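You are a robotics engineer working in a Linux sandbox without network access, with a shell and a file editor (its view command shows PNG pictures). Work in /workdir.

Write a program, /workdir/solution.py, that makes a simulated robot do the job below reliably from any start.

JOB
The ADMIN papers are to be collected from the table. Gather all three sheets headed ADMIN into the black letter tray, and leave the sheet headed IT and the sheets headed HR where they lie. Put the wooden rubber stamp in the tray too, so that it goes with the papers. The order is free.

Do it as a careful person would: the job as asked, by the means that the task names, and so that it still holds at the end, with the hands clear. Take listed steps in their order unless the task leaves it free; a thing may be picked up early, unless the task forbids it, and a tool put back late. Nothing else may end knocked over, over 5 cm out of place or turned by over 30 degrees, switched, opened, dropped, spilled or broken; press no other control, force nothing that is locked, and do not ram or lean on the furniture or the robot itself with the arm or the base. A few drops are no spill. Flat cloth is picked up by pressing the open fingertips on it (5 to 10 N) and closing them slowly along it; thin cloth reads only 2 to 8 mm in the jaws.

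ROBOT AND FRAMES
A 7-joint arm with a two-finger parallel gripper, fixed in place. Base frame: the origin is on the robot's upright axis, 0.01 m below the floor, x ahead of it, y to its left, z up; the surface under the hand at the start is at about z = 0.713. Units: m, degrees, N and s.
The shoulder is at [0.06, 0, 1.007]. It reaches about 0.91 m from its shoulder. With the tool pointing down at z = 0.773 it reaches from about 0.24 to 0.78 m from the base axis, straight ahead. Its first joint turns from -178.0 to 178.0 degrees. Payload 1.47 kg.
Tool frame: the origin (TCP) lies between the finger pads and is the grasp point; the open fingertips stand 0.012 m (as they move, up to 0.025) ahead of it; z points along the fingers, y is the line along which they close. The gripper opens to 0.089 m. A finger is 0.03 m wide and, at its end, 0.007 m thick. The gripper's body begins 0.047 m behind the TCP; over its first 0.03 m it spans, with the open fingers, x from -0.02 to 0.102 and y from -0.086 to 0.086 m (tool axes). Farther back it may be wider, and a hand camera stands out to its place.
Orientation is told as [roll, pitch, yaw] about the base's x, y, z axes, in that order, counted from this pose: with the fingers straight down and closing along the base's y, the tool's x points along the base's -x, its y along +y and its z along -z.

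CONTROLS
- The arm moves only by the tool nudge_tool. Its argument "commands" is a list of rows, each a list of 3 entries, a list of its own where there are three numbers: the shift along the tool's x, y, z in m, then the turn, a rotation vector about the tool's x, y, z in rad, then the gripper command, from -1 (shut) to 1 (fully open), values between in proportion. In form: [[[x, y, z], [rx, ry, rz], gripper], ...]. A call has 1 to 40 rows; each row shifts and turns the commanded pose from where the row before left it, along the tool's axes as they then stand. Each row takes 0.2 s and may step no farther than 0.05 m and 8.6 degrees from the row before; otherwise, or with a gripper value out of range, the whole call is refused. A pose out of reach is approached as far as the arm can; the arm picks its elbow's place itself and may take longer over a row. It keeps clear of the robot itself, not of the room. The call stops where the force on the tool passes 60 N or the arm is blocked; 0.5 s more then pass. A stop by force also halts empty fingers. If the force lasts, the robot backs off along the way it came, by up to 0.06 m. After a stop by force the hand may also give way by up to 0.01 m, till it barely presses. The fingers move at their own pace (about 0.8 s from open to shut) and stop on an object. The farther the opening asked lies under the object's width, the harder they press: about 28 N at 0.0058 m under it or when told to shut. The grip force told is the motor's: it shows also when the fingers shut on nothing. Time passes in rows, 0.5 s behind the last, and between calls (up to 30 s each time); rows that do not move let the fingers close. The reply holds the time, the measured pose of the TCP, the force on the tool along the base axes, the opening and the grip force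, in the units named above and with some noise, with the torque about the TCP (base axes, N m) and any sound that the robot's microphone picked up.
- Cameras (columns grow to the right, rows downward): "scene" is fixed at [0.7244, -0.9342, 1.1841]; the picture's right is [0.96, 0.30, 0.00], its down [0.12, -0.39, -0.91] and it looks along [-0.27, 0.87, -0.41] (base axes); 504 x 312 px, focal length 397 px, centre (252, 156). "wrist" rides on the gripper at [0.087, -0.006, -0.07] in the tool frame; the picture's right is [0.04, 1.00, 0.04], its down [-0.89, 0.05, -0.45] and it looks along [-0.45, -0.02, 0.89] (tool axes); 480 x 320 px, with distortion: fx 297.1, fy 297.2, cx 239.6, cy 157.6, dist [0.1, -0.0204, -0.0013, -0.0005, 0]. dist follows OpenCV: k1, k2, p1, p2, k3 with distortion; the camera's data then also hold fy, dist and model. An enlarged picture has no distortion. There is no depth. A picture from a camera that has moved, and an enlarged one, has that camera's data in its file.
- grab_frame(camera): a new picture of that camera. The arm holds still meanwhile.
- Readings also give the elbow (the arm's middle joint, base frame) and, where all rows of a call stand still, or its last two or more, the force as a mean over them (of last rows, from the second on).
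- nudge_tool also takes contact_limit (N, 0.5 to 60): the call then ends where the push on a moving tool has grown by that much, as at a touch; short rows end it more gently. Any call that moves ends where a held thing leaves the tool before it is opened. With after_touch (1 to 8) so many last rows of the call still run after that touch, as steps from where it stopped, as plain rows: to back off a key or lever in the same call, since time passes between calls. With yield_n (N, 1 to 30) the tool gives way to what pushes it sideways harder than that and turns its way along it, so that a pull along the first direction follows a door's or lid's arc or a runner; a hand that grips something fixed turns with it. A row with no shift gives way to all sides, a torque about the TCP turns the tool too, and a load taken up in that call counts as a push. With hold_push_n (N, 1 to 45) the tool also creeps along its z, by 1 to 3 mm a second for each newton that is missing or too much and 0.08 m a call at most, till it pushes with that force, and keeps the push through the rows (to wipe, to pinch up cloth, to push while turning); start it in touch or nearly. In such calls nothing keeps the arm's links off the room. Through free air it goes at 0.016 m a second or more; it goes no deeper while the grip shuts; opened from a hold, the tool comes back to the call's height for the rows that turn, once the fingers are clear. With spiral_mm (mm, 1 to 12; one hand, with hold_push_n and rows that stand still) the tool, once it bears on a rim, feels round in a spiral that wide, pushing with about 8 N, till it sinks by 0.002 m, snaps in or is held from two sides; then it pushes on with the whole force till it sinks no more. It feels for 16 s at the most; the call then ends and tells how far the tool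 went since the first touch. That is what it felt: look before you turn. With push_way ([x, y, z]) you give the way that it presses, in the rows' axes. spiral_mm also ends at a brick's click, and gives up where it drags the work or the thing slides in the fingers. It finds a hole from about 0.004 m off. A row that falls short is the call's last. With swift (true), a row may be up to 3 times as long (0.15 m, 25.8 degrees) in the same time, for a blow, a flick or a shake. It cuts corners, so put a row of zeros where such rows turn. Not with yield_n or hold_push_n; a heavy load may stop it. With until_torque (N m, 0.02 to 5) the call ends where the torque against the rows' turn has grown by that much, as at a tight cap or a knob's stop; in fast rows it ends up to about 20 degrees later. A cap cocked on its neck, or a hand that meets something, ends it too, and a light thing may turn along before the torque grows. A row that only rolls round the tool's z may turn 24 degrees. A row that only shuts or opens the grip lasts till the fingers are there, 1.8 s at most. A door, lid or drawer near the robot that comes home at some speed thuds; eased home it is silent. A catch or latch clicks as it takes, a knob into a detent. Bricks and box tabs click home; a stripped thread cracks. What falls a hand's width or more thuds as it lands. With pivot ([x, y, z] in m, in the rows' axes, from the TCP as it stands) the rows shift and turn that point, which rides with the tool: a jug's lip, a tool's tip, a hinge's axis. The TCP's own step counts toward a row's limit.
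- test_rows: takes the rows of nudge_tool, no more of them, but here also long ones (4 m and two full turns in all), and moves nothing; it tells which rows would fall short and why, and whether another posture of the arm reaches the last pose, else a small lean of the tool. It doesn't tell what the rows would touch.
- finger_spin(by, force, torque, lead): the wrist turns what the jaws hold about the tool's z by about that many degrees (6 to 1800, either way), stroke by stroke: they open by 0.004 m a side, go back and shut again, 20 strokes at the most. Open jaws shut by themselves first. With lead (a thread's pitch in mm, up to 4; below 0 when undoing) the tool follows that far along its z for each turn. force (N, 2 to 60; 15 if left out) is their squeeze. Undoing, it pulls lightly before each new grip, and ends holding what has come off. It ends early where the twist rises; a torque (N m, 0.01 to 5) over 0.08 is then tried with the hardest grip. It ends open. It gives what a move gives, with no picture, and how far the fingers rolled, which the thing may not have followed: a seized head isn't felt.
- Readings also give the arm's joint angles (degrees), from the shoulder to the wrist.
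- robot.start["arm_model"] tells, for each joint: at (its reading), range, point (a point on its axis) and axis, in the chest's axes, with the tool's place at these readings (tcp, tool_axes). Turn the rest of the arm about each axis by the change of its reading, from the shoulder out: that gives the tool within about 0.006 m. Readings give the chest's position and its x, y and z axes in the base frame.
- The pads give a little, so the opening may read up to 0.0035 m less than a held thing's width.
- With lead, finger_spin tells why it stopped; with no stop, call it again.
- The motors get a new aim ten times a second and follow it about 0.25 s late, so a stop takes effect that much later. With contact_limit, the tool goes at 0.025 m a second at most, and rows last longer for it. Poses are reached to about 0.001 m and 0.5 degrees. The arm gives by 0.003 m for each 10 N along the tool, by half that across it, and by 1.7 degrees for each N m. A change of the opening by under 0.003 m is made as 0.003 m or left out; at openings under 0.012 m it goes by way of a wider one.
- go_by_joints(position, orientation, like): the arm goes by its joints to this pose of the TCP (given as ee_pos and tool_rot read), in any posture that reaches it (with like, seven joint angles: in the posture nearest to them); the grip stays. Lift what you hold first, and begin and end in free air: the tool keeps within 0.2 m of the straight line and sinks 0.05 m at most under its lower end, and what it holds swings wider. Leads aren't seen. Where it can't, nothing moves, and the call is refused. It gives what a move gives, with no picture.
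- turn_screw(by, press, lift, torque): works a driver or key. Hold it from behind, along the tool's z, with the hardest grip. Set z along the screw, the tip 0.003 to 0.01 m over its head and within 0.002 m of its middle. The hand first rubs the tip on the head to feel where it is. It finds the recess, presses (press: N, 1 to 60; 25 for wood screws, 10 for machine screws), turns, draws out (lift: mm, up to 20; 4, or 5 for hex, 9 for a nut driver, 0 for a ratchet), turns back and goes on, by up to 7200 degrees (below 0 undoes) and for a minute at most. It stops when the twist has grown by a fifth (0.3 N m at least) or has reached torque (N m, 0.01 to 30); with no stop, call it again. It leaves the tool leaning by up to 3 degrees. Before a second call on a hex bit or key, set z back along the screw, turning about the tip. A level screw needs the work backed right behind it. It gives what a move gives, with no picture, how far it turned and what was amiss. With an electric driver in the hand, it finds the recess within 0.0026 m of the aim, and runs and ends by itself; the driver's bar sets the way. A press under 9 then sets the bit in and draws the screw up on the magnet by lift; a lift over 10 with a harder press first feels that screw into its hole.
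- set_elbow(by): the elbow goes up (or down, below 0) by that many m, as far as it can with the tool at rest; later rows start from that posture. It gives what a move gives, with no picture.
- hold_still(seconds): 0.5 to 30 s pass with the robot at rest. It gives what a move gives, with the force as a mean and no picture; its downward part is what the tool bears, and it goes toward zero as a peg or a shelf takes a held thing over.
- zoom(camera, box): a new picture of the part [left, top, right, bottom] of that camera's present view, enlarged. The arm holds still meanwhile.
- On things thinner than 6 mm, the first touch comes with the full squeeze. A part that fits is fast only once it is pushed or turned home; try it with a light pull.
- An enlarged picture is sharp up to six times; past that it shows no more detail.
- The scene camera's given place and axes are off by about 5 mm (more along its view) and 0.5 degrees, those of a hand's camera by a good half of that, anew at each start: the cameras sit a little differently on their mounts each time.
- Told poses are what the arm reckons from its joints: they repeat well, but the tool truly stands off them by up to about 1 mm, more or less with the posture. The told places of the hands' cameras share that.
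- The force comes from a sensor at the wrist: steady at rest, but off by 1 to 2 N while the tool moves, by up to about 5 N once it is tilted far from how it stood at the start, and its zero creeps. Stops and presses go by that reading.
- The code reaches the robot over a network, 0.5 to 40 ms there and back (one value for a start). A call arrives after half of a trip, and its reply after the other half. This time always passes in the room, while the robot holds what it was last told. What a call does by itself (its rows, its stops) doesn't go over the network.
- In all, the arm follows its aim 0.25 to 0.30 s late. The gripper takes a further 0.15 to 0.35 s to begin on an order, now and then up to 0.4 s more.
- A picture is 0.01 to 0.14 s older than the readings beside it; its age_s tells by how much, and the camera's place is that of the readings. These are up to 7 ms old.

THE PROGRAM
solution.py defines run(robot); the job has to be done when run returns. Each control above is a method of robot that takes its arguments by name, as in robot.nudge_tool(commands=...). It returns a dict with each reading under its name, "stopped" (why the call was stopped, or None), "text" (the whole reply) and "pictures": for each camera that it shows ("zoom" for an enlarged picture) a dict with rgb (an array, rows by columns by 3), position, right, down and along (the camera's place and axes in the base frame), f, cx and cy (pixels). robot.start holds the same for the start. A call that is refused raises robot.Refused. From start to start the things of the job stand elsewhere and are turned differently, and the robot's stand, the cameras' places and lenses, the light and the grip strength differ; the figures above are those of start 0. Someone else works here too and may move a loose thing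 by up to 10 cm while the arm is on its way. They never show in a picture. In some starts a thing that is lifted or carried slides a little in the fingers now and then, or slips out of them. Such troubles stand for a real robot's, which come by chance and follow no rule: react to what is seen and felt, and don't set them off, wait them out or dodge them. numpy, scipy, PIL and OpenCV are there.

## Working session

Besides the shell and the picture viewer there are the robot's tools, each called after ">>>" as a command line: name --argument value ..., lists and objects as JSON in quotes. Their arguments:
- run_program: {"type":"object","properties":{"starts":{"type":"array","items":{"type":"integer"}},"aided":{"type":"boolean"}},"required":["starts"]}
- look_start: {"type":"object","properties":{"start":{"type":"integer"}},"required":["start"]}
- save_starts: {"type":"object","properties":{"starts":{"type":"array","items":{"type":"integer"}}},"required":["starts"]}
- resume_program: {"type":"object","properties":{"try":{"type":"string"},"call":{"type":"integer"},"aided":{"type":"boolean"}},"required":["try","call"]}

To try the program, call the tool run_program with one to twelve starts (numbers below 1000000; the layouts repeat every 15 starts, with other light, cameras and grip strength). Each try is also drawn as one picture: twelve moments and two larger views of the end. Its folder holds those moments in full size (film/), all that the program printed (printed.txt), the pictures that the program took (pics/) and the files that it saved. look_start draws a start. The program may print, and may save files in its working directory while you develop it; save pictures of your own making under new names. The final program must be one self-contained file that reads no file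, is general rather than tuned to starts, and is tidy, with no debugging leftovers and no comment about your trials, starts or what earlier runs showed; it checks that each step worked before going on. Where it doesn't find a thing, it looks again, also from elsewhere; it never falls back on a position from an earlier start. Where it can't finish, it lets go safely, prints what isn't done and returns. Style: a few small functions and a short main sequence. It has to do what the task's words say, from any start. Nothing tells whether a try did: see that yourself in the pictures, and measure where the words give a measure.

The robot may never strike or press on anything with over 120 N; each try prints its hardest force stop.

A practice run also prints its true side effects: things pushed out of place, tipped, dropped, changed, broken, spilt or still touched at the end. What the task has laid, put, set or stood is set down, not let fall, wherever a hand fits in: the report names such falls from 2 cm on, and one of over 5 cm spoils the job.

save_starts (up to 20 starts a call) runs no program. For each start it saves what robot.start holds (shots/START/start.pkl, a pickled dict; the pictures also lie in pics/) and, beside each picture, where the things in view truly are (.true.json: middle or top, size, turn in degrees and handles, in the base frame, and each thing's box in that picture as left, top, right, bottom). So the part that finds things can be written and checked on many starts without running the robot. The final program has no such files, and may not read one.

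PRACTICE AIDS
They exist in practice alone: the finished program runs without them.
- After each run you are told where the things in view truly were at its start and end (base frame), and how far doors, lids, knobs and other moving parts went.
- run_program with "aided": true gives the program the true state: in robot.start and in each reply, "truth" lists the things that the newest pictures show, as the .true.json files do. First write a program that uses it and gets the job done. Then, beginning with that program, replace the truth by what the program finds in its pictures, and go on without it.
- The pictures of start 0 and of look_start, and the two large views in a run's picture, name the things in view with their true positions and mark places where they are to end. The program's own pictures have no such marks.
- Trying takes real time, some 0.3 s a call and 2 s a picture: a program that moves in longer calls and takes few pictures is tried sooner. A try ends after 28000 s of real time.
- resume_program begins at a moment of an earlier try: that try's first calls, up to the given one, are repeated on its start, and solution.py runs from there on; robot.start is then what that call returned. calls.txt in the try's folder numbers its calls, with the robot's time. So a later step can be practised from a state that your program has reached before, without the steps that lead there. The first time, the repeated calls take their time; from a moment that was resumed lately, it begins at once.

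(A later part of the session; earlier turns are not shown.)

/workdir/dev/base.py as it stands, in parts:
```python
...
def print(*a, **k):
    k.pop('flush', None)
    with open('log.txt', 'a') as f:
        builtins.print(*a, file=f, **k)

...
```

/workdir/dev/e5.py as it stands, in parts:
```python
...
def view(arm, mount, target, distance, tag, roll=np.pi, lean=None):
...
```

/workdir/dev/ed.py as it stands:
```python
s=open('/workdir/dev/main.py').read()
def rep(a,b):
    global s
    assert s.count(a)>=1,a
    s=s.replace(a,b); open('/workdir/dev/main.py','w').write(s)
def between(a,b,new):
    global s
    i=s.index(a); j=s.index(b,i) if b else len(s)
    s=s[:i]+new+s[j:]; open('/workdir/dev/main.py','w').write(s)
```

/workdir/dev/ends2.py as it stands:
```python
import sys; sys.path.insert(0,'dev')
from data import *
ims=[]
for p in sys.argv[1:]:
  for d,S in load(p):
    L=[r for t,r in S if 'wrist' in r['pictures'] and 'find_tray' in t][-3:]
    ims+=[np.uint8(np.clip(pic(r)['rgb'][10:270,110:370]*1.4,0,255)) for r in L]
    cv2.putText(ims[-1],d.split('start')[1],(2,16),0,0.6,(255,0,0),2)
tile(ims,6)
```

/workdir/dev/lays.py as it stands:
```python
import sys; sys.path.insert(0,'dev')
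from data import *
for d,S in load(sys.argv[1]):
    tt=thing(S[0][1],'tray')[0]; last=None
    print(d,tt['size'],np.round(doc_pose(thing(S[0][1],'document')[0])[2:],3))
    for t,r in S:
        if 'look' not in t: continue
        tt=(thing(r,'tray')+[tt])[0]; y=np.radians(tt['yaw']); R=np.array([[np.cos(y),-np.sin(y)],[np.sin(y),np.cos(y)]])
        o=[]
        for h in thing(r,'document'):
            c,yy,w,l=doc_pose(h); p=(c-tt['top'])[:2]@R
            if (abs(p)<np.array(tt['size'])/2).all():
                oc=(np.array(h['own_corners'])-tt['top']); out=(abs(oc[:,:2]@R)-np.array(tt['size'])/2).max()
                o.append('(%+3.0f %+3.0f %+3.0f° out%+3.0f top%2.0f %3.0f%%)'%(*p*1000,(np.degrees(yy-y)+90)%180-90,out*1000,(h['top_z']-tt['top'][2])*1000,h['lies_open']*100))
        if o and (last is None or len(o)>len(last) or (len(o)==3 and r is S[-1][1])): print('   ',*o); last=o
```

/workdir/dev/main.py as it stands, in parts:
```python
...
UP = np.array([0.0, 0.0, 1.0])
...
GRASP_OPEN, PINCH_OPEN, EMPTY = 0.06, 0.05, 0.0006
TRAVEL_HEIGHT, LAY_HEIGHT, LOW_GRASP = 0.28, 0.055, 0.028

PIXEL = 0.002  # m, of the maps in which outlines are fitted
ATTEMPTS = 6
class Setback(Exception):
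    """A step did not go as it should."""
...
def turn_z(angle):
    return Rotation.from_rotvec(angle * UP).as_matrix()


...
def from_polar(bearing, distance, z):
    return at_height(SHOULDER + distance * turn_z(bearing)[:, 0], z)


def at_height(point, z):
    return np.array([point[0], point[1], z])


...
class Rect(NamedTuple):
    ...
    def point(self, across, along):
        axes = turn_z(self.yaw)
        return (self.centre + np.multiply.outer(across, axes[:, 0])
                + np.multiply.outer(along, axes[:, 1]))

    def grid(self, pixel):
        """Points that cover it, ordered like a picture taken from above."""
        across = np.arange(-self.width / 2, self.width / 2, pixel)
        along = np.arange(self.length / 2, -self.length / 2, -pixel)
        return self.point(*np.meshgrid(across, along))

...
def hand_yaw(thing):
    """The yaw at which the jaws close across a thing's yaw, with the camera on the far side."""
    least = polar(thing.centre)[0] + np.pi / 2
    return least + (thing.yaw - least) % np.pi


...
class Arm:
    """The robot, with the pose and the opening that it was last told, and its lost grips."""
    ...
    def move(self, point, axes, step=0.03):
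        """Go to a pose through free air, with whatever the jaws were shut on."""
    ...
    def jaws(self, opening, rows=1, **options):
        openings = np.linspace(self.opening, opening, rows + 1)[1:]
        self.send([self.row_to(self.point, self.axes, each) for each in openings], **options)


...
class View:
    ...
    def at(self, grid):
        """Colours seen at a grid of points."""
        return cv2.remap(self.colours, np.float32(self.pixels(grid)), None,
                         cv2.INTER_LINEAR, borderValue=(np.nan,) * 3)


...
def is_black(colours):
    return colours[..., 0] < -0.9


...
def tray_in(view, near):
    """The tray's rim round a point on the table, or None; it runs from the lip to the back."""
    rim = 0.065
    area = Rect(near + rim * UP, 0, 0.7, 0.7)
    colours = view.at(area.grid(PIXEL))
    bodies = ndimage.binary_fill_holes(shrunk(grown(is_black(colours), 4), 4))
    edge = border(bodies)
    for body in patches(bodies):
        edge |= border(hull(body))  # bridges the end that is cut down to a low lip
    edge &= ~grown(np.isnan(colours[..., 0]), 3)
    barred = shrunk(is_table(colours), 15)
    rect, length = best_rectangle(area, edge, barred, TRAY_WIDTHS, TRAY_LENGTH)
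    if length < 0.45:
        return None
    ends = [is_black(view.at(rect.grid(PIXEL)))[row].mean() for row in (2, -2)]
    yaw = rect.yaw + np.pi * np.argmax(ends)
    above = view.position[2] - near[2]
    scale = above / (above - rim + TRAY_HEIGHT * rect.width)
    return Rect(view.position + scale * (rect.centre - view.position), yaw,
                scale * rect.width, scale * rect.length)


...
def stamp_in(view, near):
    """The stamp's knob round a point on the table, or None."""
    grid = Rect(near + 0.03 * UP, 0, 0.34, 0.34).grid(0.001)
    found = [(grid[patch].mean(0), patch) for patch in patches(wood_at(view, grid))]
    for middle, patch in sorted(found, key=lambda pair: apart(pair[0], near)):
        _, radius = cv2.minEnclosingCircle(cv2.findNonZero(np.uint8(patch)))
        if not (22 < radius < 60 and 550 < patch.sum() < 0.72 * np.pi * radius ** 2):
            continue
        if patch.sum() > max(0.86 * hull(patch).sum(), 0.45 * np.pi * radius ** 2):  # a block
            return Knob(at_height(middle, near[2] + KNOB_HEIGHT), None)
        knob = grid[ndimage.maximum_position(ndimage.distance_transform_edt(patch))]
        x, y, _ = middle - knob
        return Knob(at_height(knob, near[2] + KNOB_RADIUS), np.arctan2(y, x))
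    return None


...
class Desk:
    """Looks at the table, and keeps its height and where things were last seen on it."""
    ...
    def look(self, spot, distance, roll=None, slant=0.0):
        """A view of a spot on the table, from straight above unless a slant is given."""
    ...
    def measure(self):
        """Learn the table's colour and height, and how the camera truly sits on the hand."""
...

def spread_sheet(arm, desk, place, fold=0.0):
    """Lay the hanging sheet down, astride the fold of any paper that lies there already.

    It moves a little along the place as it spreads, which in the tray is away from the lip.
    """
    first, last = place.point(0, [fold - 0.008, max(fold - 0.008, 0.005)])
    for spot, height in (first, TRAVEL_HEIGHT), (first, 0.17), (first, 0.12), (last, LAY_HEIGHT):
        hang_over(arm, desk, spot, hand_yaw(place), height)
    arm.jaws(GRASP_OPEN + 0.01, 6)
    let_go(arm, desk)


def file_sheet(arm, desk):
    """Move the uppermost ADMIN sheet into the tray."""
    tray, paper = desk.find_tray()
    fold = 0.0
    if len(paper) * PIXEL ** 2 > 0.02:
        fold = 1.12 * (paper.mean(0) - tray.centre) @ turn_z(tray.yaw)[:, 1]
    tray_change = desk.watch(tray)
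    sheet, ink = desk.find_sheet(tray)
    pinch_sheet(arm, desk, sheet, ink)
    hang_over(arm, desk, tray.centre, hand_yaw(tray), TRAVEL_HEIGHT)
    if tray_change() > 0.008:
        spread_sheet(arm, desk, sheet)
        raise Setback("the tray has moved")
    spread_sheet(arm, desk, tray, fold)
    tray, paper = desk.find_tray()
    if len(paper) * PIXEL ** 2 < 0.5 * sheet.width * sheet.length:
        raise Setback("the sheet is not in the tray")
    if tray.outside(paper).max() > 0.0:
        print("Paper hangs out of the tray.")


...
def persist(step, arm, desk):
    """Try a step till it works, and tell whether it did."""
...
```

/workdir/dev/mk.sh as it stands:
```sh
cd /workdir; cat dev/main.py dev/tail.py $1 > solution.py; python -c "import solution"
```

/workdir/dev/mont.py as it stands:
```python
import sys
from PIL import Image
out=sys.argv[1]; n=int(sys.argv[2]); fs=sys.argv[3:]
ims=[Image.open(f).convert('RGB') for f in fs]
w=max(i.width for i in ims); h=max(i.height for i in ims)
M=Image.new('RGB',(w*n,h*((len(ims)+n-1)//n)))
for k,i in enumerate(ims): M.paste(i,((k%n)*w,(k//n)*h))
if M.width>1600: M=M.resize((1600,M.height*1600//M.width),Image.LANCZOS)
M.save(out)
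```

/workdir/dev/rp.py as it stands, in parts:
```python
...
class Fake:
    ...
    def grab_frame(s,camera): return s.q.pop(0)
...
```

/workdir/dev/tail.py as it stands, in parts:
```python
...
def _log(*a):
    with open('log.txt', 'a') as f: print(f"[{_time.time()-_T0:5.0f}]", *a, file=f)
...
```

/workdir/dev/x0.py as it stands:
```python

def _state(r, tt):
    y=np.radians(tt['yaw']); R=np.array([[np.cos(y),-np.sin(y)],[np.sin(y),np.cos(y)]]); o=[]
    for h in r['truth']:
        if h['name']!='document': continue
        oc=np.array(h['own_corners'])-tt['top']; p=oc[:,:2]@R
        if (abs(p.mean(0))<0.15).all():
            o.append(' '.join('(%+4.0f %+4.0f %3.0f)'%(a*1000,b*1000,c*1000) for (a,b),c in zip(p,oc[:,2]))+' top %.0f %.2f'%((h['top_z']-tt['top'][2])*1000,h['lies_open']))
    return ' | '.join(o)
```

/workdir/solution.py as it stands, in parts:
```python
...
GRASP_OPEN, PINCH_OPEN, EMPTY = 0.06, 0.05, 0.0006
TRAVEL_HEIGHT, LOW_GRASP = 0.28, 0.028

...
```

```bash
cd /workdir && cat > /tmp/e.py <<'EOF'
import sys; sys.path.insert(0,'dev')
from ed import *
rep('''    ends = [is_black(view.at(rect.grid(PIXEL)))[row].mean() for row in (2, -2)]
    yaw = rect.yaw + np.pi * np.argmax(ends)
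''','''    black = is_black(view.at(rect.grid(PIXEL)))
    yaw = rect.yaw if black[:6].sum() > black[-6:].sum() else rect.yaw + np.pi
''')
rep('max(0.86 * hull','max(0.89 * hull')
EOF
python /tmp/e.py; cat > dev/x3.py <<'EOF'
_hang=hang_over
def hang_over(arm,desk,spot,yaw,height):
    _hang(arm,desk,spot,yaw,height)
    if height<0.2:
        tt=[t for t in arm.robot.start['truth'] if t['name']=='tray'][0]
        _log('STATE',height,'at %+.0f'%(1000*(spot-tt['top'])@turn_z(np.radians(tt['yaw']))[:,1]),_state(arm.robot.grab_frame(camera='scene'),tt))
def file_stamp(arm,desk):
    desk.look(from_polar(1.9,0.57,desk.z),0.68,slant=0.5)
EOF
sh dev/mk.sh "dev/x0.py dev/x3.py"
```

```text
(no output)
```

>>> run_program --starts '[1002,1003,1009,1012,105,136,3003,7015]' --aided true

```text
start 1002: the program ran to its end; ended at 181 s after 111 calls; force stops 0; side effects: none; picture: runs/017_start1002/film.png
truly, at the start (base frame, m): document middle [0.482, 0.072, 0.717], its own corners [[0.452, -0.1, 0.716], [0.635, -0.014, 0.717], [0.513, 0.244, 0.719], [0.33, 0.158, 0.717]], 100% lying open; tray top [0.657, -0.34, 0.72], turned -77.0 degrees; document middle [0.568, 0.097, 0.717], its own corners [[0.539, -0.076, 0.718], [0.721, 0.012, 0.717], [0.597, 0.269, 0.717], [0.415, 0.182, 0.717]], 100% lying open; document middle [0.652, 0.122, 0.717], its own corners [[0.611, -0.048, 0.716], [0.798, 0.026, 0.722], [0.694, 0.292, 0.719], [0.506, 0.218, 0.716]], 100% lying open; rubber stamp middle [0.506, -0.131, 0.754], turned 175.0 degrees; letter tray middle [0.657, -0.34, 0.749], turned -77.0 degrees; lid middle [0.359, -0.629, 0.912], turned -28.0 degrees; water bottle middle [0.359, -0.629, 0.816], turned -28.0 degrees
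truly, at the end (base frame, m): document middle [0.663, -0.336, 0.725], its own corners [[0.509, -0.265, 0.721], [0.552, -0.462, 0.724], [0.817, -0.406, 0.728], [0.773, -0.209, 0.722]], 100% lying open; tray top [0.657, -0.34, 0.72], turned -77.0 degrees; document middle [0.662, -0.336, 0.723], its own corners [[0.506, -0.269, 0.721], [0.553, -0.465, 0.72], [0.818, -0.402, 0.72], [0.769, -0.206, 0.72]], 100% lying open; document middle [0.663, -0.336, 0.728], its own corners [[0.51, -0.266, 0.721], [0.555, -0.462, 0.727], [0.817, -0.404, 0.728], [0.77, -0.208, 0.722]], 98% lying open; rubber stamp middle [0.506, -0.131, 0.754], turned 175.0 degrees
truly, parts that move: punch lever turns from 0 (shut) to 30 (open) degrees: -0 at the start, -0 to -0 on the way, -0 at the end; clear key slides from 0 (shut) to 2 (open) mm: -0 at the start, -0 to -0 on the way, -0 at the end; one key slides from 0 (shut) to 2 (open) mm: -0 at the start, -0 to -0 on the way, -0 at the end; four key slides from 0 (shut) to 2 (open) mm: -0 at the start, -0 to -0 on the way, -0 at the end; punch pins slides from 0 (shut) to 8 (open) mm: -0 at the start, -0 to -0 on the way, -0 at the end; zero key slides from 0 (shut) to 2 (open) mm: -0 at the start, -0 to -0 on the way, -0 at the end; silver clip jaw turns from 0 (shut) to 30 (open) degrees: -0 at the start, -0 to -0 on the way, -0 at the end; seven key slides from 0 (shut) to 2 (open) mm: -0 at the start, -0 to -0 on the way, -0 at the end

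start 1003: the program ran to its end; ended at 190 s after 111 calls; force stops 0; side effects: none; picture: runs/017_start1003/film.png
truly, at the start (base frame, m): document middle [0.428, 0.073, 0.801], its own corners [[0.388, -0.117, 0.801], [0.594, -0.028, 0.802], [0.468, 0.264, 0.804], [0.262, 0.174, 0.802]], 100% lying open; tray top [0.571, -0.339, 0.805], turned -150.0 degrees; document middle [0.525, 0.098, 0.802], its own corners [[0.485, -0.093, 0.803], [0.691, -0.003, 0.802], [0.564, 0.288, 0.802], [0.358, 0.199, 0.802]], 100% lying open; document middle [0.619, 0.123, 0.801], its own corners [[0.567, -0.065, 0.801], [0.778, 0.011, 0.807], [0.671, 0.31, 0.804], [0.46, 0.235, 0.801]], 100% lying open; rubber stamp middle [0.319, -0.501, 0.842], turned 77.0 degrees
truly, at the end (base frame, m): tray top [0.571, -0.339, 0.805], turned -150.0 degrees; document middle [0.568, -0.332, 0.807], its own corners [[0.542, -0.521, 0.805], [0.739, -0.414, 0.805], [0.594, -0.143, 0.806], [0.396, -0.249, 0.805]], 100% lying open; document middle [0.572, -0.341, 0.811], its own corners [[0.541, -0.526, 0.806], [0.74, -0.424, 0.813], [0.6, -0.154, 0.811], [0.402, -0.261, 0.808]], 100% lying open; rubber stamp middle [0.319, -0.501, 0.842], turned 77.0 degrees
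truly, parts that move: punch lever turns from 0 (shut) to 30 (open) degrees: -0 at the start, -0 to -0 on the way, -0 at the end; clear key slides from 0 (shut) to 2 (open) mm: -0 at the start, -0 to -0 on the way, -0 at the end; one key slides from 0 (shut) to 2 (open) mm: -0 at the start, -0 to -0 on the way, -0 at the end; four key slides from 0 (shut) to 2 (open) mm: -0 at the start, -0 to -0 on the way, -0 at the end; zero key slides from 0 (shut) to 2 (open) mm: -0 at the start, -0 to -0 on the way, -0 at the end

start 1009: the program ran to its end; ended at 191 s after 111 calls; force stops 0; side effects: none; picture: runs/017_start1009/film.png
truly, at the start (base frame, m): document middle [0.479, 0.008, 0.779], its own corners [[0.45, -0.181, 0.778], [0.647, -0.082, 0.779], [0.507, 0.196, 0.781], [0.31, 0.098, 0.779]], 100% lying open; tray top [0.721, -0.322, 0.782], turned -85.0 degrees; document middle [0.572, 0.037, 0.779], its own corners [[0.544, -0.152, 0.78], [0.741, -0.052, 0.779], [0.6, 0.226, 0.779], [0.403, 0.126, 0.779]], 100% lying open; document middle [0.663, 0.067, 0.779], its own corners [[0.623, -0.12, 0.778], [0.825, -0.033, 0.784], [0.704, 0.253, 0.781], [0.501, 0.167, 0.779]], 100% lying open; rubber stamp middle [0.471, -0.414, 0.819], turned 141.0 degrees; lid middle [0.325, -0.403, 1.005], turned -2.0 degrees; water bottle middle [0.325, -0.403, 0.893], turned -2.0 degrees; pen pot middle [0.345, -0.578, 0.832], turned 61.0 degrees
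truly, at the end (base frame, m): document middle [0.726, -0.321, 0.788], its own corners [[0.57, -0.221, 0.783], [0.587, -0.44, 0.787], [0.882, -0.422, 0.791], [0.867, -0.203, 0.784]], 100% lying open; document middle [0.727, -0.319, 0.791], its own corners [[0.571, -0.22, 0.783], [0.589, -0.439, 0.79], [0.884, -0.417, 0.79], [0.864, -0.198, 0.785]], 97% lying open; rubber stamp middle [0.471, -0.414, 0.819], turned 141.0 degrees
truly, parts that move: punch lever turns from 0 (shut) to 30 (open) degrees: -0 at the start, -0 to -0 on the way, -0 at the end; ink pad lid turns from 0 (shut) to 180 (open) degrees: -0 at the start, -0 to -0 on the way, -0 at the end

start 1012: the program ran to its end; ended at 184 s after 111 calls; force stops 0; side effects: none; picture: runs/017_start1012/film.png
truly, at the start (base frame, m): document middle [0.492, 0.099, 0.772], its own corners [[0.461, -0.086, 0.772], [0.656, 0.009, 0.772], [0.522, 0.284, 0.774], [0.328, 0.19, 0.772]], 100% lying open; tray top [0.741, -0.372, 0.775], turned 104.0 degrees; document middle [0.583, 0.127, 0.773], its own corners [[0.554, -0.058, 0.773], [0.748, 0.037, 0.772], [0.613, 0.312, 0.772], [0.419, 0.216, 0.772]], 100% lying open; document middle [0.673, 0.154, 0.772], its own corners [[0.631, -0.028, 0.772], [0.831, 0.054, 0.777], [0.716, 0.337, 0.774], [0.515, 0.256, 0.772]], 100% lying open; rubber stamp middle [0.4, -0.2, 0.812], turned 149.0 degrees
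truly, at the end (base frame, m): document middle [0.736, -0.369, 0.787], its own corners [[0.567, -0.303, 0.777], [0.623, -0.512, 0.779], [0.906, -0.433, 0.791], [0.846, -0.226, 0.806]], 100% lying open; tray top [0.741, -0.372, 0.775], turned 104.0 degrees; document middle [0.731, -0.382, 0.781], its own corners [[0.559, -0.316, 0.776], [0.613, -0.526, 0.776], [0.907, -0.444, 0.787], [0.841, -0.239, 0.801]], 100% lying open; document middle [0.736, -0.369, 0.789], its own corners [[0.57, -0.298, 0.777], [0.621, -0.508, 0.781], [0.903, -0.438, 0.79], [0.85, -0.23, 0.806]], 99% lying open; rubber stamp middle [0.4, -0.2, 0.812], turned 149.0 degrees
truly, parts that move: one key slides from 0 (shut) to 2 (open) mm: -0 at the start, -0 to -0 on the way, -0 at the end; four key slides from 0 (shut) to 2 (open) mm: -0 at the start, -0 to -0 on the way, -0 at the end; seven key slides from 0 (shut) to 2 (open) mm: -0 at the start, -0 to -0 on the way, -0 at the end; punch lever turns from 0 (shut) to 30 (open) degrees: -0 at the start, -0 to -0 on the way, -0 at the end; two key slides from 0 (shut) to 2 (open) mm: -0 at the start, -0 to -0 on the way, -0 at the end; five key slides from 0 (shut) to 2 (open) mm: -0 at the start, -0 to -0 on the way, -0 at the end; equals key slides from 0 (shut) to 2 (open) mm: -0 at the start, -0 to -0 on the way, -0 at the end; eight key slides from 0 (shut) to 2 (open) mm: -0 at the start, -0 to -0 on the way, -0 at the end

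start 105: the program ran to its end; ended at 178 s after 111 calls; force stops 0; side effects: none; picture: runs/017_start105/film.png
truly, at the start (base frame, m): document middle [0.459, 0.059, 0.713], its own corners [[0.419, -0.106, 0.713], [0.602, -0.033, 0.713], [0.498, 0.225, 0.715], [0.316, 0.152, 0.714]], 100% lying open; tray top [0.516, -0.28, 0.716], turned 90.0 degrees; document middle [0.544, 0.078, 0.714], its own corners [[0.505, -0.087, 0.714], [0.687, -0.013, 0.713], [0.582, 0.244, 0.714], [0.4, 0.17, 0.714]], 100% lying open; document middle [0.627, 0.098, 0.713], its own corners [[0.577, -0.065, 0.713], [0.763, -0.004, 0.718], [0.677, 0.26, 0.715], [0.49, 0.199, 0.713]], 100% lying open; rubber stamp middle [0.317, -0.114, 0.749], turned 107.0 degrees; letter tray middle [0.516, -0.28, 0.744], turned 90.0 degrees; pen pot middle [0.319, -0.632, 0.759], turned -115.0 degrees
truly, at the end (base frame, m): document middle [0.511, -0.275, 0.72], its own corners [[0.376, -0.181, 0.717], [0.383, -0.377, 0.721], [0.645, -0.37, 0.725], [0.641, -0.174, 0.718]], 100% lying open; document middle [0.512, -0.277, 0.719], its own corners [[0.376, -0.182, 0.717], [0.384, -0.379, 0.717], [0.646, -0.373, 0.717], [0.642, -0.176, 0.717]], 100% lying open; document middle [0.512, -0.273, 0.726], its own corners [[0.38, -0.178, 0.717], [0.385, -0.374, 0.722], [0.645, -0.367, 0.724], [0.637, -0.171, 0.719]], 99% lying open; rubber stamp middle [0.317, -0.114, 0.749], turned 107.0 degrees
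truly, parts that move: punch lever turns from 0 (shut) to 30 (open) degrees: -0 at the start, -0 to -0 on the way, -0 at the end; black clip jaw turns from 0 (shut) to 30 (open) degrees: -0 at the start, -0 to -0 on the way, -0 at the end

start 136: the program ran to its end; ended at 196 s after 112 calls; force stops 0; side effects: none; picture: runs/017_start136/film.png
truly, at the start (base frame, m): document middle [0.447, -0.022, 0.772], its own corners [[0.401, -0.203, 0.772], [0.602, -0.125, 0.772], [0.492, 0.159, 0.775], [0.291, 0.081, 0.773]], 100% lying open; tray top [0.56, -0.484, 0.776], turned -173.0 degrees; document middle [0.54, -0.002, 0.773], its own corners [[0.495, -0.183, 0.773], [0.696, -0.105, 0.772], [0.585, 0.179, 0.773], [0.384, 0.101, 0.773]], 100% lying open; document middle [0.631, 0.018, 0.772], its own corners [[0.574, -0.16, 0.772], [0.78, -0.094, 0.778], [0.688, 0.196, 0.775], [0.483, 0.131, 0.772]], 100% lying open; rubber stamp middle [0.352, -0.31, 0.812], turned 94.0 degrees
truly, at the end (base frame, m): document middle [0.564, -0.477, 0.778], its own corners [[0.472, -0.635, 0.777], [0.687, -0.61, 0.779], [0.655, -0.32, 0.783], [0.441, -0.343, 0.778]], 100% lying open; tray top [0.56, -0.484, 0.776], turned -173.0 degrees; document middle [0.566, -0.488, 0.784], its own corners [[0.476, -0.644, 0.777], [0.689, -0.613, 0.784], [0.664, -0.343, 0.783], [0.449, -0.353, 0.778]], 97% lying open; rubber stamp middle [0.352, -0.31, 0.812], turned 94.0 degrees
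truly, parts that move: punch lever turns from 0 (shut) to 30 (open) degrees: -0 at the start, -0 to -0 on the way, -0 at the end; black clip jaw turns from 0 (shut) to 30 (open) degrees: -0 at the start, -0 to -0 on the way, -0 at the end; silver clip jaw turns from 0 (shut) to 30 (open) degrees: -0 at the start, -0 to -0 on the way, -0 at the end

start 3003: the program ran to its end; ended at 194 s after 113 calls; force stops 0; side effects: none; picture: runs/017_start3003/film.png
truly, at the start (base frame, m): document middle [0.436, 0.039, 0.704], its own corners [[0.409, -0.127, 0.704], [0.584, -0.042, 0.704], [0.463, 0.206, 0.706], [0.288, 0.121, 0.704]], 100% lying open; tray top [0.674, -0.284, 0.707], turned -175.0 degrees; document middle [0.519, 0.064, 0.705], its own corners [[0.492, -0.103, 0.705], [0.667, -0.016, 0.704], [0.545, 0.231, 0.704], [0.37, 0.145, 0.705]], 100% lying open; document middle [0.6, 0.09, 0.704], its own corners [[0.562, -0.075, 0.703], [0.742, -0.001, 0.709], [0.638, 0.254, 0.706], [0.457, 0.18, 0.704]], 100% lying open; rubber stamp middle [0.417, -0.34, 0.74], turned -128.0 degrees; lid middle [0.332, -0.504, 0.905], turned -108.0 degrees; water bottle middle [0.332, -0.504, 0.805], turned -108.0 degrees
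truly, at the end (base frame, m): document middle [0.675, -0.292, 0.711], its own corners [[0.581, -0.426, 0.708], [0.776, -0.42, 0.711], [0.768, -0.158, 0.713], [0.574, -0.164, 0.709]], 99% lying open; tray top [0.674, -0.284, 0.707], turned -175.0 degrees; document middle [0.676, -0.289, 0.714], its own corners [[0.591, -0.427, 0.708], [0.785, -0.409, 0.714], [0.762, -0.152, 0.713], [0.568, -0.169, 0.71]], 100% lying open; rubber stamp middle [0.417, -0.34, 0.74], turned -128.0 degrees
truly, parts that move: black clip jaw turns from 0 (shut) to 30 (open) degrees: -0 at the start, -0 to -0 on the way, -0 at the end; clear key slides from 0 (shut) to 2 (open) mm: -0 at the start, -0 to -0 on the way, -0 at the end; one key slides from 0 (shut) to 2 (open) mm: -0 at the start, -0 to -0 on the way, -0 at the end; four key slides from 0 (shut) to 2 (open) mm: -0 at the start, -0 to -0 on the way, -0 at the end; seven key slides from 0 (shut) to 2 (open) mm: -0 at the start, -0 to -0 on the way, -0 at the end; ink pad lid turns from 0 (shut) to 180 (open) degrees: -0 at the start, -0 to -0 on the way, -0 at the end

start 7015: the program ran to its end; ended at 200 s after 113 calls; force stops 0; side effects: none; picture: runs/017_start7015/film.png
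truly, at the start (base frame, m): document middle [0.367, -0.297, 0.813], its own corners [[0.208, -0.411, 0.813], [0.422, -0.485, 0.813], [0.526, -0.183, 0.815], [0.312, -0.109, 0.813]], 100% lying open; tray top [0.205, -0.737, 0.817], turned 131.0 degrees; document middle [0.456, -0.344, 0.814], its own corners [[0.297, -0.459, 0.814], [0.511, -0.531, 0.813], [0.614, -0.229, 0.813], [0.4, -0.156, 0.813]], 100% lying open; document middle [0.542, -0.389, 0.813], its own corners [[0.377, -0.493, 0.813], [0.585, -0.58, 0.819], [0.708, -0.286, 0.816], [0.5, -0.198, 0.813]], 100% lying open; rubber stamp middle [0.08, -0.508, 0.854], turned 69.0 degrees
truly, at the end (base frame, m): document middle [0.212, -0.739, 0.827], its own corners [[0.026, -0.777, 0.817], [0.194, -0.928, 0.822], [0.397, -0.699, 0.83], [0.228, -0.552, 0.818]], 100% lying open; tray top [0.205, -0.737, 0.817], turned 131.0 degrees; document middle [0.234, -0.732, 0.821], its own corners [[0.042, -0.749, 0.817], [0.192, -0.919, 0.821], [0.425, -0.719, 0.818], [0.279, -0.546, 0.817]], 100% lying open; document middle [0.201, -0.741, 0.831], its own corners [[0.013, -0.753, 0.817], [0.16, -0.923, 0.822], [0.389, -0.728, 0.835], [0.243, -0.559, 0.818]], 99% lying open; rubber stamp middle [0.08, -0.508, 0.854], turned 69.0 degrees
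truly, parts that move: punch lever turns from 0 (shut) to 30 (open) degrees: -0 at the start, -0 to -0 on the way, -0 at the end; black clip jaw turns from 0 (shut) to 30 (open) degrees: -0 at the start, -0 to -0 on the way, -0 at the end; one key slides from 0 (shut) to 2 (open) mm: -0 at the start, -0 to -0 on the way, -0 at the end; four key slides from 0 (shut) to 2 (open) mm: -0 at the start, -0 to -0 on the way, -0 at the end; seven key slides from 0 (shut) to 2 (open) mm: -0 at the start, -0 to -0 on the way, -0 at the end; five key slides from 0 (shut) to 2 (open) mm: -0 at the start, -0 to -0 on the way, -0 at the end; eight key slides from 0 (shut) to 2 (open) mm: -0 at the start, -0 to -0 on the way, -0 at the end; silver clip jaw turns from 0 (shut) to 30 (open) degrees: -0 at the start, -0 to -0 on the way, -0 at the end
```

```bash
cd /workdir && python dev/lays.py 'runs/017_*'; python dev/ends2.py 'runs/017_*'
```

```text
runs/017_start1002 [0.245, 0.337] [0.202 0.285]
    ( -4  +7  -0° out-18 top24 100%)
    ( -4  +8  -1° out-15 top30  99%) ( -3  +6  +0° out-17 top23 100%)
    ( -3  +7  -1° out-16 top26 100%) ( -3  +5  +0° out-17 top23 100%) ( -4  +7  -0° out-17 top34  98%)
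    ( -3  +7  -1° out-16 top26 100%) ( -3  +5  +0° out-17 top23 100%) ( -4  +7  -0° out-17 top34  98%)
runs/017_start1003 [0.274, 0.377] [0.225 0.318]
    ( -0  +4  -2° out-20 top21 100%)
    ( -1  +4  -2° out-20 top33 100%) ( -1  -8  -2° out-19 top17 100%)
    ( -0  +3  -2° out-20 top29 100%) ( -1  -8  -2° out-19 top16 100%) ( +1  +2  -2° out-18 top33 100%)
    ( -0  +3  -2° out-20 top29 100%) ( -1  -8  -2° out-19 top16 100%) ( +1  +2  -2° out-18 top33 100%)
runs/017_start1009 [0.251, 0.346] [0.22  0.312]
    ( +3  +4  -2° out -7 top31 100%)
    ( -0  +6  -1° out-12 top31  99%) ( +2  +5  -2° out -8 top28 100%)
    ( -0  +6  -2° out-12 top30 100%) ( +2  +5  -2° out -9 top25 100%) ( -3  +6  -1° out-11 top36  97%)
runs/017_start1012 [0.244, 0.335] [0.216 0.306]
    ( -7 +13  -1° out -2 top32 100%)
    ( +6  +5  -0° out -8 top47  98%) ( -6 +13  -1° out -1 top27 100%)
    ( +5  +4  +2° out -6 top43 100%) ( -6 +13  +1° out -4 top27 100%) ( +5  +4  -0° out -9 top45  99%)
    ( +5  +4  +2° out -6 top43 100%) ( -6 +13  +1° out -4 top27 100%) ( +5  +4  -0° out -9 top45  99%)
runs/017_start105 [0.232, 0.319] [0.197 0.278]
    ( -1  +5  -0° out-16 top26  99%)
    ( -0  +4  +0° out-17 top31  99%) ( -1  +4  -1° out-15 top22 100%)
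    ( +5  +5  +2° out-10 top27 100%) ( +3  +4  +1° out-12 top26 100%) ( +8  +4  +2° out -7 top41  99%)
    ( +5  +5  +2° out-10 top27 100%) ( +3  +4  +1° out-12 top26 100%) ( +8  +4  +2° out -7 top41  99%)
runs/017_start136 [0.258, 0.355] [0.216 0.305]
    ( +1  +5  -2° out-15 top23 100%)
    ( +3  +5  -2° out-14 top37  98%) ( +1  -3  -3° out-12 top19 100%)
runs/017_start3003 [0.241, 0.332] [0.195 0.276]
    ( -2  +5  -2° out-16 top22  99%)
    ( -1  +5  -2° out-18 top35  99%) ( -4 +11  -3° out-13 top18 100%)
    ( -0  +8  -3° out-15 top21  99%) ( -4  +9  -2° out-14 top19 100%) ( -2  +5  +0° out-21 top34 100%)
runs/017_start7015 [0.276, 0.379] [0.226 0.319]
    (-23  -4  -3° out +2 top78  83%)
    ( -4 -14  +8° out -2 top52  99%) (-14 -31  -1° out -1 top39 100%)
    ( -6  -3  +7° out -1 top44 100%) (-17 -25  -0° out -7 top38 100%) ( -0  +5  -1° out-24 top49  99%)
    ( -6  -3  +7° out -1 top44 100%) (-17 -25  -0° out -7 top38 100%) ( -0  +5  -1° out-24 top49  99%)
```

```bash
cd /workdir && for s in 7015 1012; do grep -B2 STATE runs/017_start$s/log.txt | grep -v grab_frame | grep -v '^--' | sed -E 's/.*hang_over.*(p=\[[^]]*\] r=\[[^]]*\]).*/\1/; s/^\[ *[0-9]+\] //' | paste - - | cut -c1-300; done; python dev/ends2.py runs/017_start7015 runs/017_start1012;  python dev/mont.py v/b.png 3 $(ls runs/017_start7015/pics/*scene.png | sed -n 4,6p)
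```

```text
        TRUE doc [ 0.2198 -0.733   0.8267] top 0.99 yaw -48.4 w 0.221 l 0.090 open 0.3	STATE 0.17 at -7 (+102  +44   0) (-116  +19  21) (-117  -41  18) (+105  -76   0) top 173 0.30
        TRUE doc [ 0.22   -0.7368  0.8182] top 0.941 yaw -54.1 w 0.225 l 0.190 open 0.64	STATE 0.12 at -7 (+111  +81   0) (-114  +86   5) (-128  -81   0) ( +92 -132   0) top 124 0.64
        TRUE doc [ 0.2122 -0.7582  0.8192] top 0.882 yaw -52.8 w 0.224 l 0.261 open 0.87	STATE 0.055 at +6 (+100 +146   0) (-125 +131   0) (-140  -97   3) ( +81 -146   6) top 65 0.87
        TRUE doc [ 0.1927 -0.7023  0.936 ] top 1.085 yaw -54.8 w 0.208 l 0.269 open 0.52	        TRUE doc [ 0.2248 -0.7475  0.817 ] top 0.899 yaw -53.1 w 0.221 l 0.250 open 0.85
STATE 0.17 at -13 (+126 +118 123) ( -36  +75 268) ( -62 -163  79) (+109  -84   6) top 268 0.52 | (+100 +130   0) (-124 +103   0) (-138 -101   0) ( +79 -164   0) top 82 0.85	        TRUE doc [ 0.2025 -0.7065  0.898 ] top 1.031 yaw -55.9 w 0.207 l 0.271 open 0.62
        TRUE doc [ 0.226  -0.7423  0.817 ] top 0.897 yaw -54.2 w 0.222 l 0.249 open 0.84	STATE 0.12 at -13 (+117 +122  62) ( -38  +86 214) ( -91 -158  46) (+111 -123   2) top 214 0.62 | (+106 +121   0) (-119 +102   0) (-137 -105   0) ( +79 -168   0) top 80 0.84
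        TRUE doc [ 0.2012 -0.7237  0.8682] top 0.972 yaw -55.8 w 0.209 l 0.270 open 0.7	        TRUE doc [ 0.22   -0.7485  0.824 ] top 0.882 yaw -53.8 w 0.222 l 0.283 open 0.92
STATE 0.055 at +5 (+113 +144  18) ( -58 +103 155) (-108 -135  30) (+102 -135   2) top 155 0.70 | (+106 +143   8) (-119 +131   7) (-140 -121  13) ( +79 -168   0) top 65 0.92	        TRUE doc [ 0.2305 -0.7115  0.8692] top 0.995 yaw -46.9 w 0.221 l 0.212 open 0.65
STATE 0.17 at -31 ( +87 +151   0) (-136 +121  12) ( -95 -179  14) (+127 -147   1) top 52 0.99 | (+101 +122   0) (-125 +122   3) (-129 -181   0) ( +96 -188   0) top 39 1.00 | (+109  +89  60) (-112  +51  51) ( -98 -164  84) (+110 -120  14) top 178 0.65	        TRUE doc [ 0.238  -0.7273  0.8175] top 0.
        TRUE doc [ 0.233  -0.7157  0.8312] top 0.942 yaw -47.6 w 0.222 l 0.229 open 0.74	STATE 0.12 at -31 ( +87 +151   0) (-137 +120   5) ( -95 -179  14) (+127 -147   0) top 53 0.98 | (+101 +122   0) (-125 +122   2) (-129 -181   0) ( +96 -188   0) top 39 1.00 | (+106  +92  11) (-117  +67  13) (-109
        TRUE doc [ 0.2338 -0.7325  0.82  ] top 0.854 yaw -50.1 w 0.226 l 0.312 open 1.0	        TRUE doc [ 0.2052 -0.7437  0.824 ] top 0.882 yaw -48.0 w 0.225 l 0.273 open 0.9
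STATE 0.055 at +6 ( +88 +165   0) (-137 +139  11) ( -97 -170  14) (+125 -142   1) top 40 0.99 | (+101 +131   0) (-125 +132   7) (-132 -177   5) ( +94 -184   0) top 37 1.00 | (+105 +146   0) (-120 +135  12) (-116 -131  15) (+110 -133   1) top 65 0.90	
        TRUE doc [ 0.7312 -0.433   0.9145] top 1.069 yaw -63.1 w 0.211 l 0.274 open 0.56	STATE 0.17 at -7 ( +16  +71   1) (-169 +151  71) (-130  -49 294) ( +56  -77 192) top 294 0.56
        TRUE doc [ 0.7295 -0.4352  0.8755] top 0.986 yaw -75.3 w 0.211 l 0.270 open 0.76	STATE 0.12 at -7 ( +35 +110   1) (-155 +178  66) (-155  -86 211) ( +41  -96 124) top 211 0.76
        TRUE doc [ 0.7295 -0.4397  0.8228] top 0.898 yaw -74.1 w 0.209 l 0.270 open 0.84	STATE 0.055 at +6 ( +33 +148   1) (-168 +175  65) (-146 -118 123) ( +29  -95   2) top 123 0.84
        TRUE doc [ 0.7215 -0.3612  0.8845] top 0.966 yaw -70.9 w 0.197 l 0.257 open 0.8	STATE 0.17 at +9 (+107 +163 108) ( -99 +120  61) ( -64 -115 191) (+116 -103  78) top 191 0.80 | (+103 +159   3) (-112 +165   1) (-116 -140  15) ( +98 -132  32) top 32 1.00
        TRUE doc [ 0.7308 -0.3662  0.8373] top 0.917 yaw -70.9 w 0.198 l 0.257 open 0.81	STATE 0.12 at +9 (+100 +156  62) (-106 +113  14) ( -72 -123 142) (+110 -111  31) top 142 0.81 | (+103 +159   3) (-112 +165   1) (-116 -140  15) ( +98 -132  32) top 32 1.00
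        TRUE doc [ 0.7352 -0.371   0.804 ] top 0.852 yaw -73.6 w 0.209 l 0.267 open 0.87	        TRUE doc [ 0.7293 -0.3823  0.7915] top 0.807 yaw -76.9 w 0.216 l 0.299 open 1.0
STATE 0.055 at +9 (+105 +143   4) (-111 +130   3) ( -92 -125  77) (+108 -126  32) top 77 0.87 | (+103 +159   3) (-113 +166   1) (-118 -137  32) ( +99 -133  30) top 32 1.00	        TRUE doc [ 0.7233 -0.3638  0.8857] top 0.966 yaw -71.3 w 0.200 l 0.257 open 0.8
STATE 0.17 at +8 (+114 +149   3) (-102 +150   4) (-101 -140  19) (+113 -137  31) top 47 0.98 | (+106 +159   2) (-111 +167   1) (-116 -139  13) ( +99 -134  27) top 27 1.00 | (+105 +161 108) (-101 +120  64) ( -69 -117 191) (+114 -104  80) top 191 0.80	        TRUE doc [ 0.7325 -0.369   0.838 ] top 0.9
STATE 0.12 at +8 (+114 +149   3) (-102 +150   4) (-101 -140  19) (+113 -137  31) top 47 0.98 | (+106 +159   2) (-111 +167   1) (-116 -139  13) ( +99 -134  27) top 27 1.00 | ( +98 +154  59) (-109 +113  17) ( -76 -124 143) (+107 -112  33) top 143 0.80	        TRUE doc [ 0.73   -0.382   0.7895] top 0.8
        TRUE doc [ 0.7372 -0.3725  0.8043] top 0.853 yaw -73.9 w 0.209 l 0.268 open 0.87	STATE 0.055 at +8 (+103 +160   2) (-113 +146   6) (-100 -145  33) (+115 -139  32) top 33 1.00 | ( +98 +162   1) (-118 +162   2) (-112 -142  28) (+104 -130  27) top 28 1.00 | (+103 +142   5) (-112 +129   6) ( -95
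```

View /workdir/v/a.png

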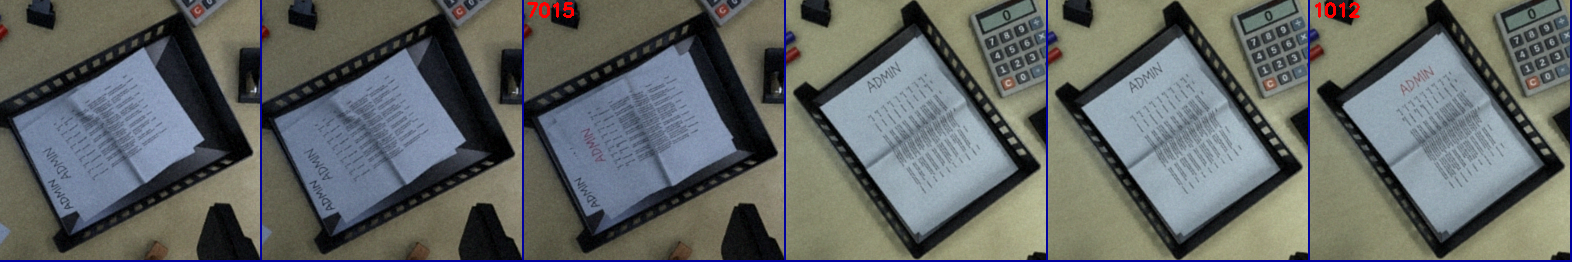

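View /workdir/v/b.png

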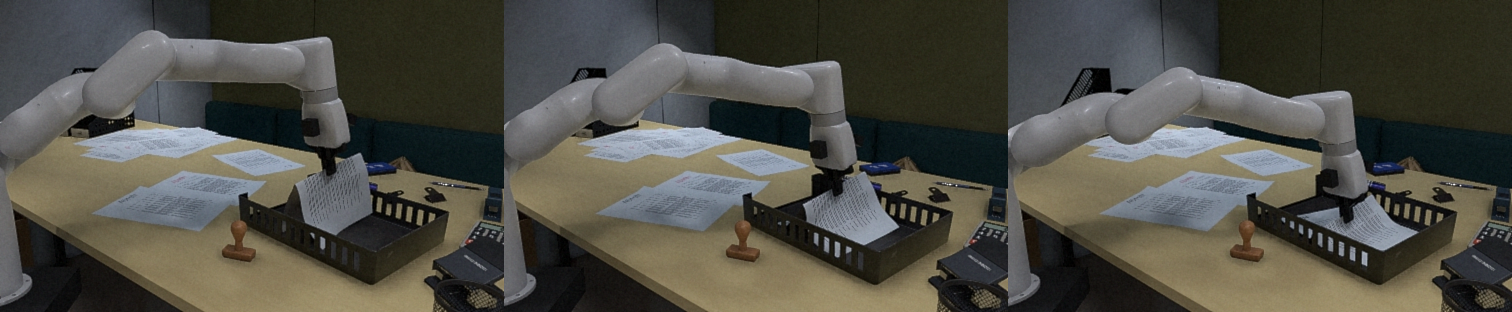

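```bash
cd /workdir && cat > /tmp/e.py <<'EOF'
import sys; sys.path.insert(0,'dev')
from ed import *
rep('TRAVEL_HEIGHT, LAY_HEIGHT, LOW_GRASP = 0.28, 0.055, 0.028','TRAVEL_HEIGHT, LOW_GRASP = 0.28, 0.028')
between('def spread_sheet','    arm.jaws(GRASP_OPEN + 0.01, 6)','''def spread_sheet(arm, desk, place, fold=None):
    """Lay the hanging sheet down: astride the fold of any paper there, and just clear of that.

    It moves a little along the place as it spreads, which in the tray is away from the lip.
    """
    along, low = (0.0, 0.036) if fold is None else (fold - 0.008, 0.054)
    first, last = place.point(0, [along, max(along, 0.005)])
    for spot, height in (first, TRAVEL_HEIGHT), (first, 0.17), (first, 0.12), (last, low):
        hang_over(arm, desk, spot, hand_yaw(place), height)
''')
rep('    fold = 0.0\n','    fold = None\n')
EOF
python /tmp/e.py; cat > dev/x4.py <<'EOF'
def _run(robot):
    arm = Arm(robot); desk = Desk(arm); desk.measure()
    rng=np.random.default_rng(int(robot.start['pictures']['scene']['rgb'].sum()))
    rise=Arm.rise; left=[0]
    def tipping(s,z):
        if s.opening==0 and left[0]:
            left[0]-=1
            a=rng.uniform(0,2*np.pi); p=at_height(s.point,desk.z+0.11); s.move(p,s.axes); ax=s.axes
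            s.move(p,Rotation.from_rotvec(0.6*turn_z(a)[:,0]).as_matrix()@ax)
            s.jaws(0.06); s.move(p+0.05*UP,ax); raise Setback('tipped')
        rise(s,z)
    Arm.rise=tipping
    left[0]=4
    global ATTEMPTS; ATTEMPTS=9
    print(persist(file_stamp,arm,desk))
EOF
sh dev/mk.sh dev/x4.py
```

```text
(no output)
```

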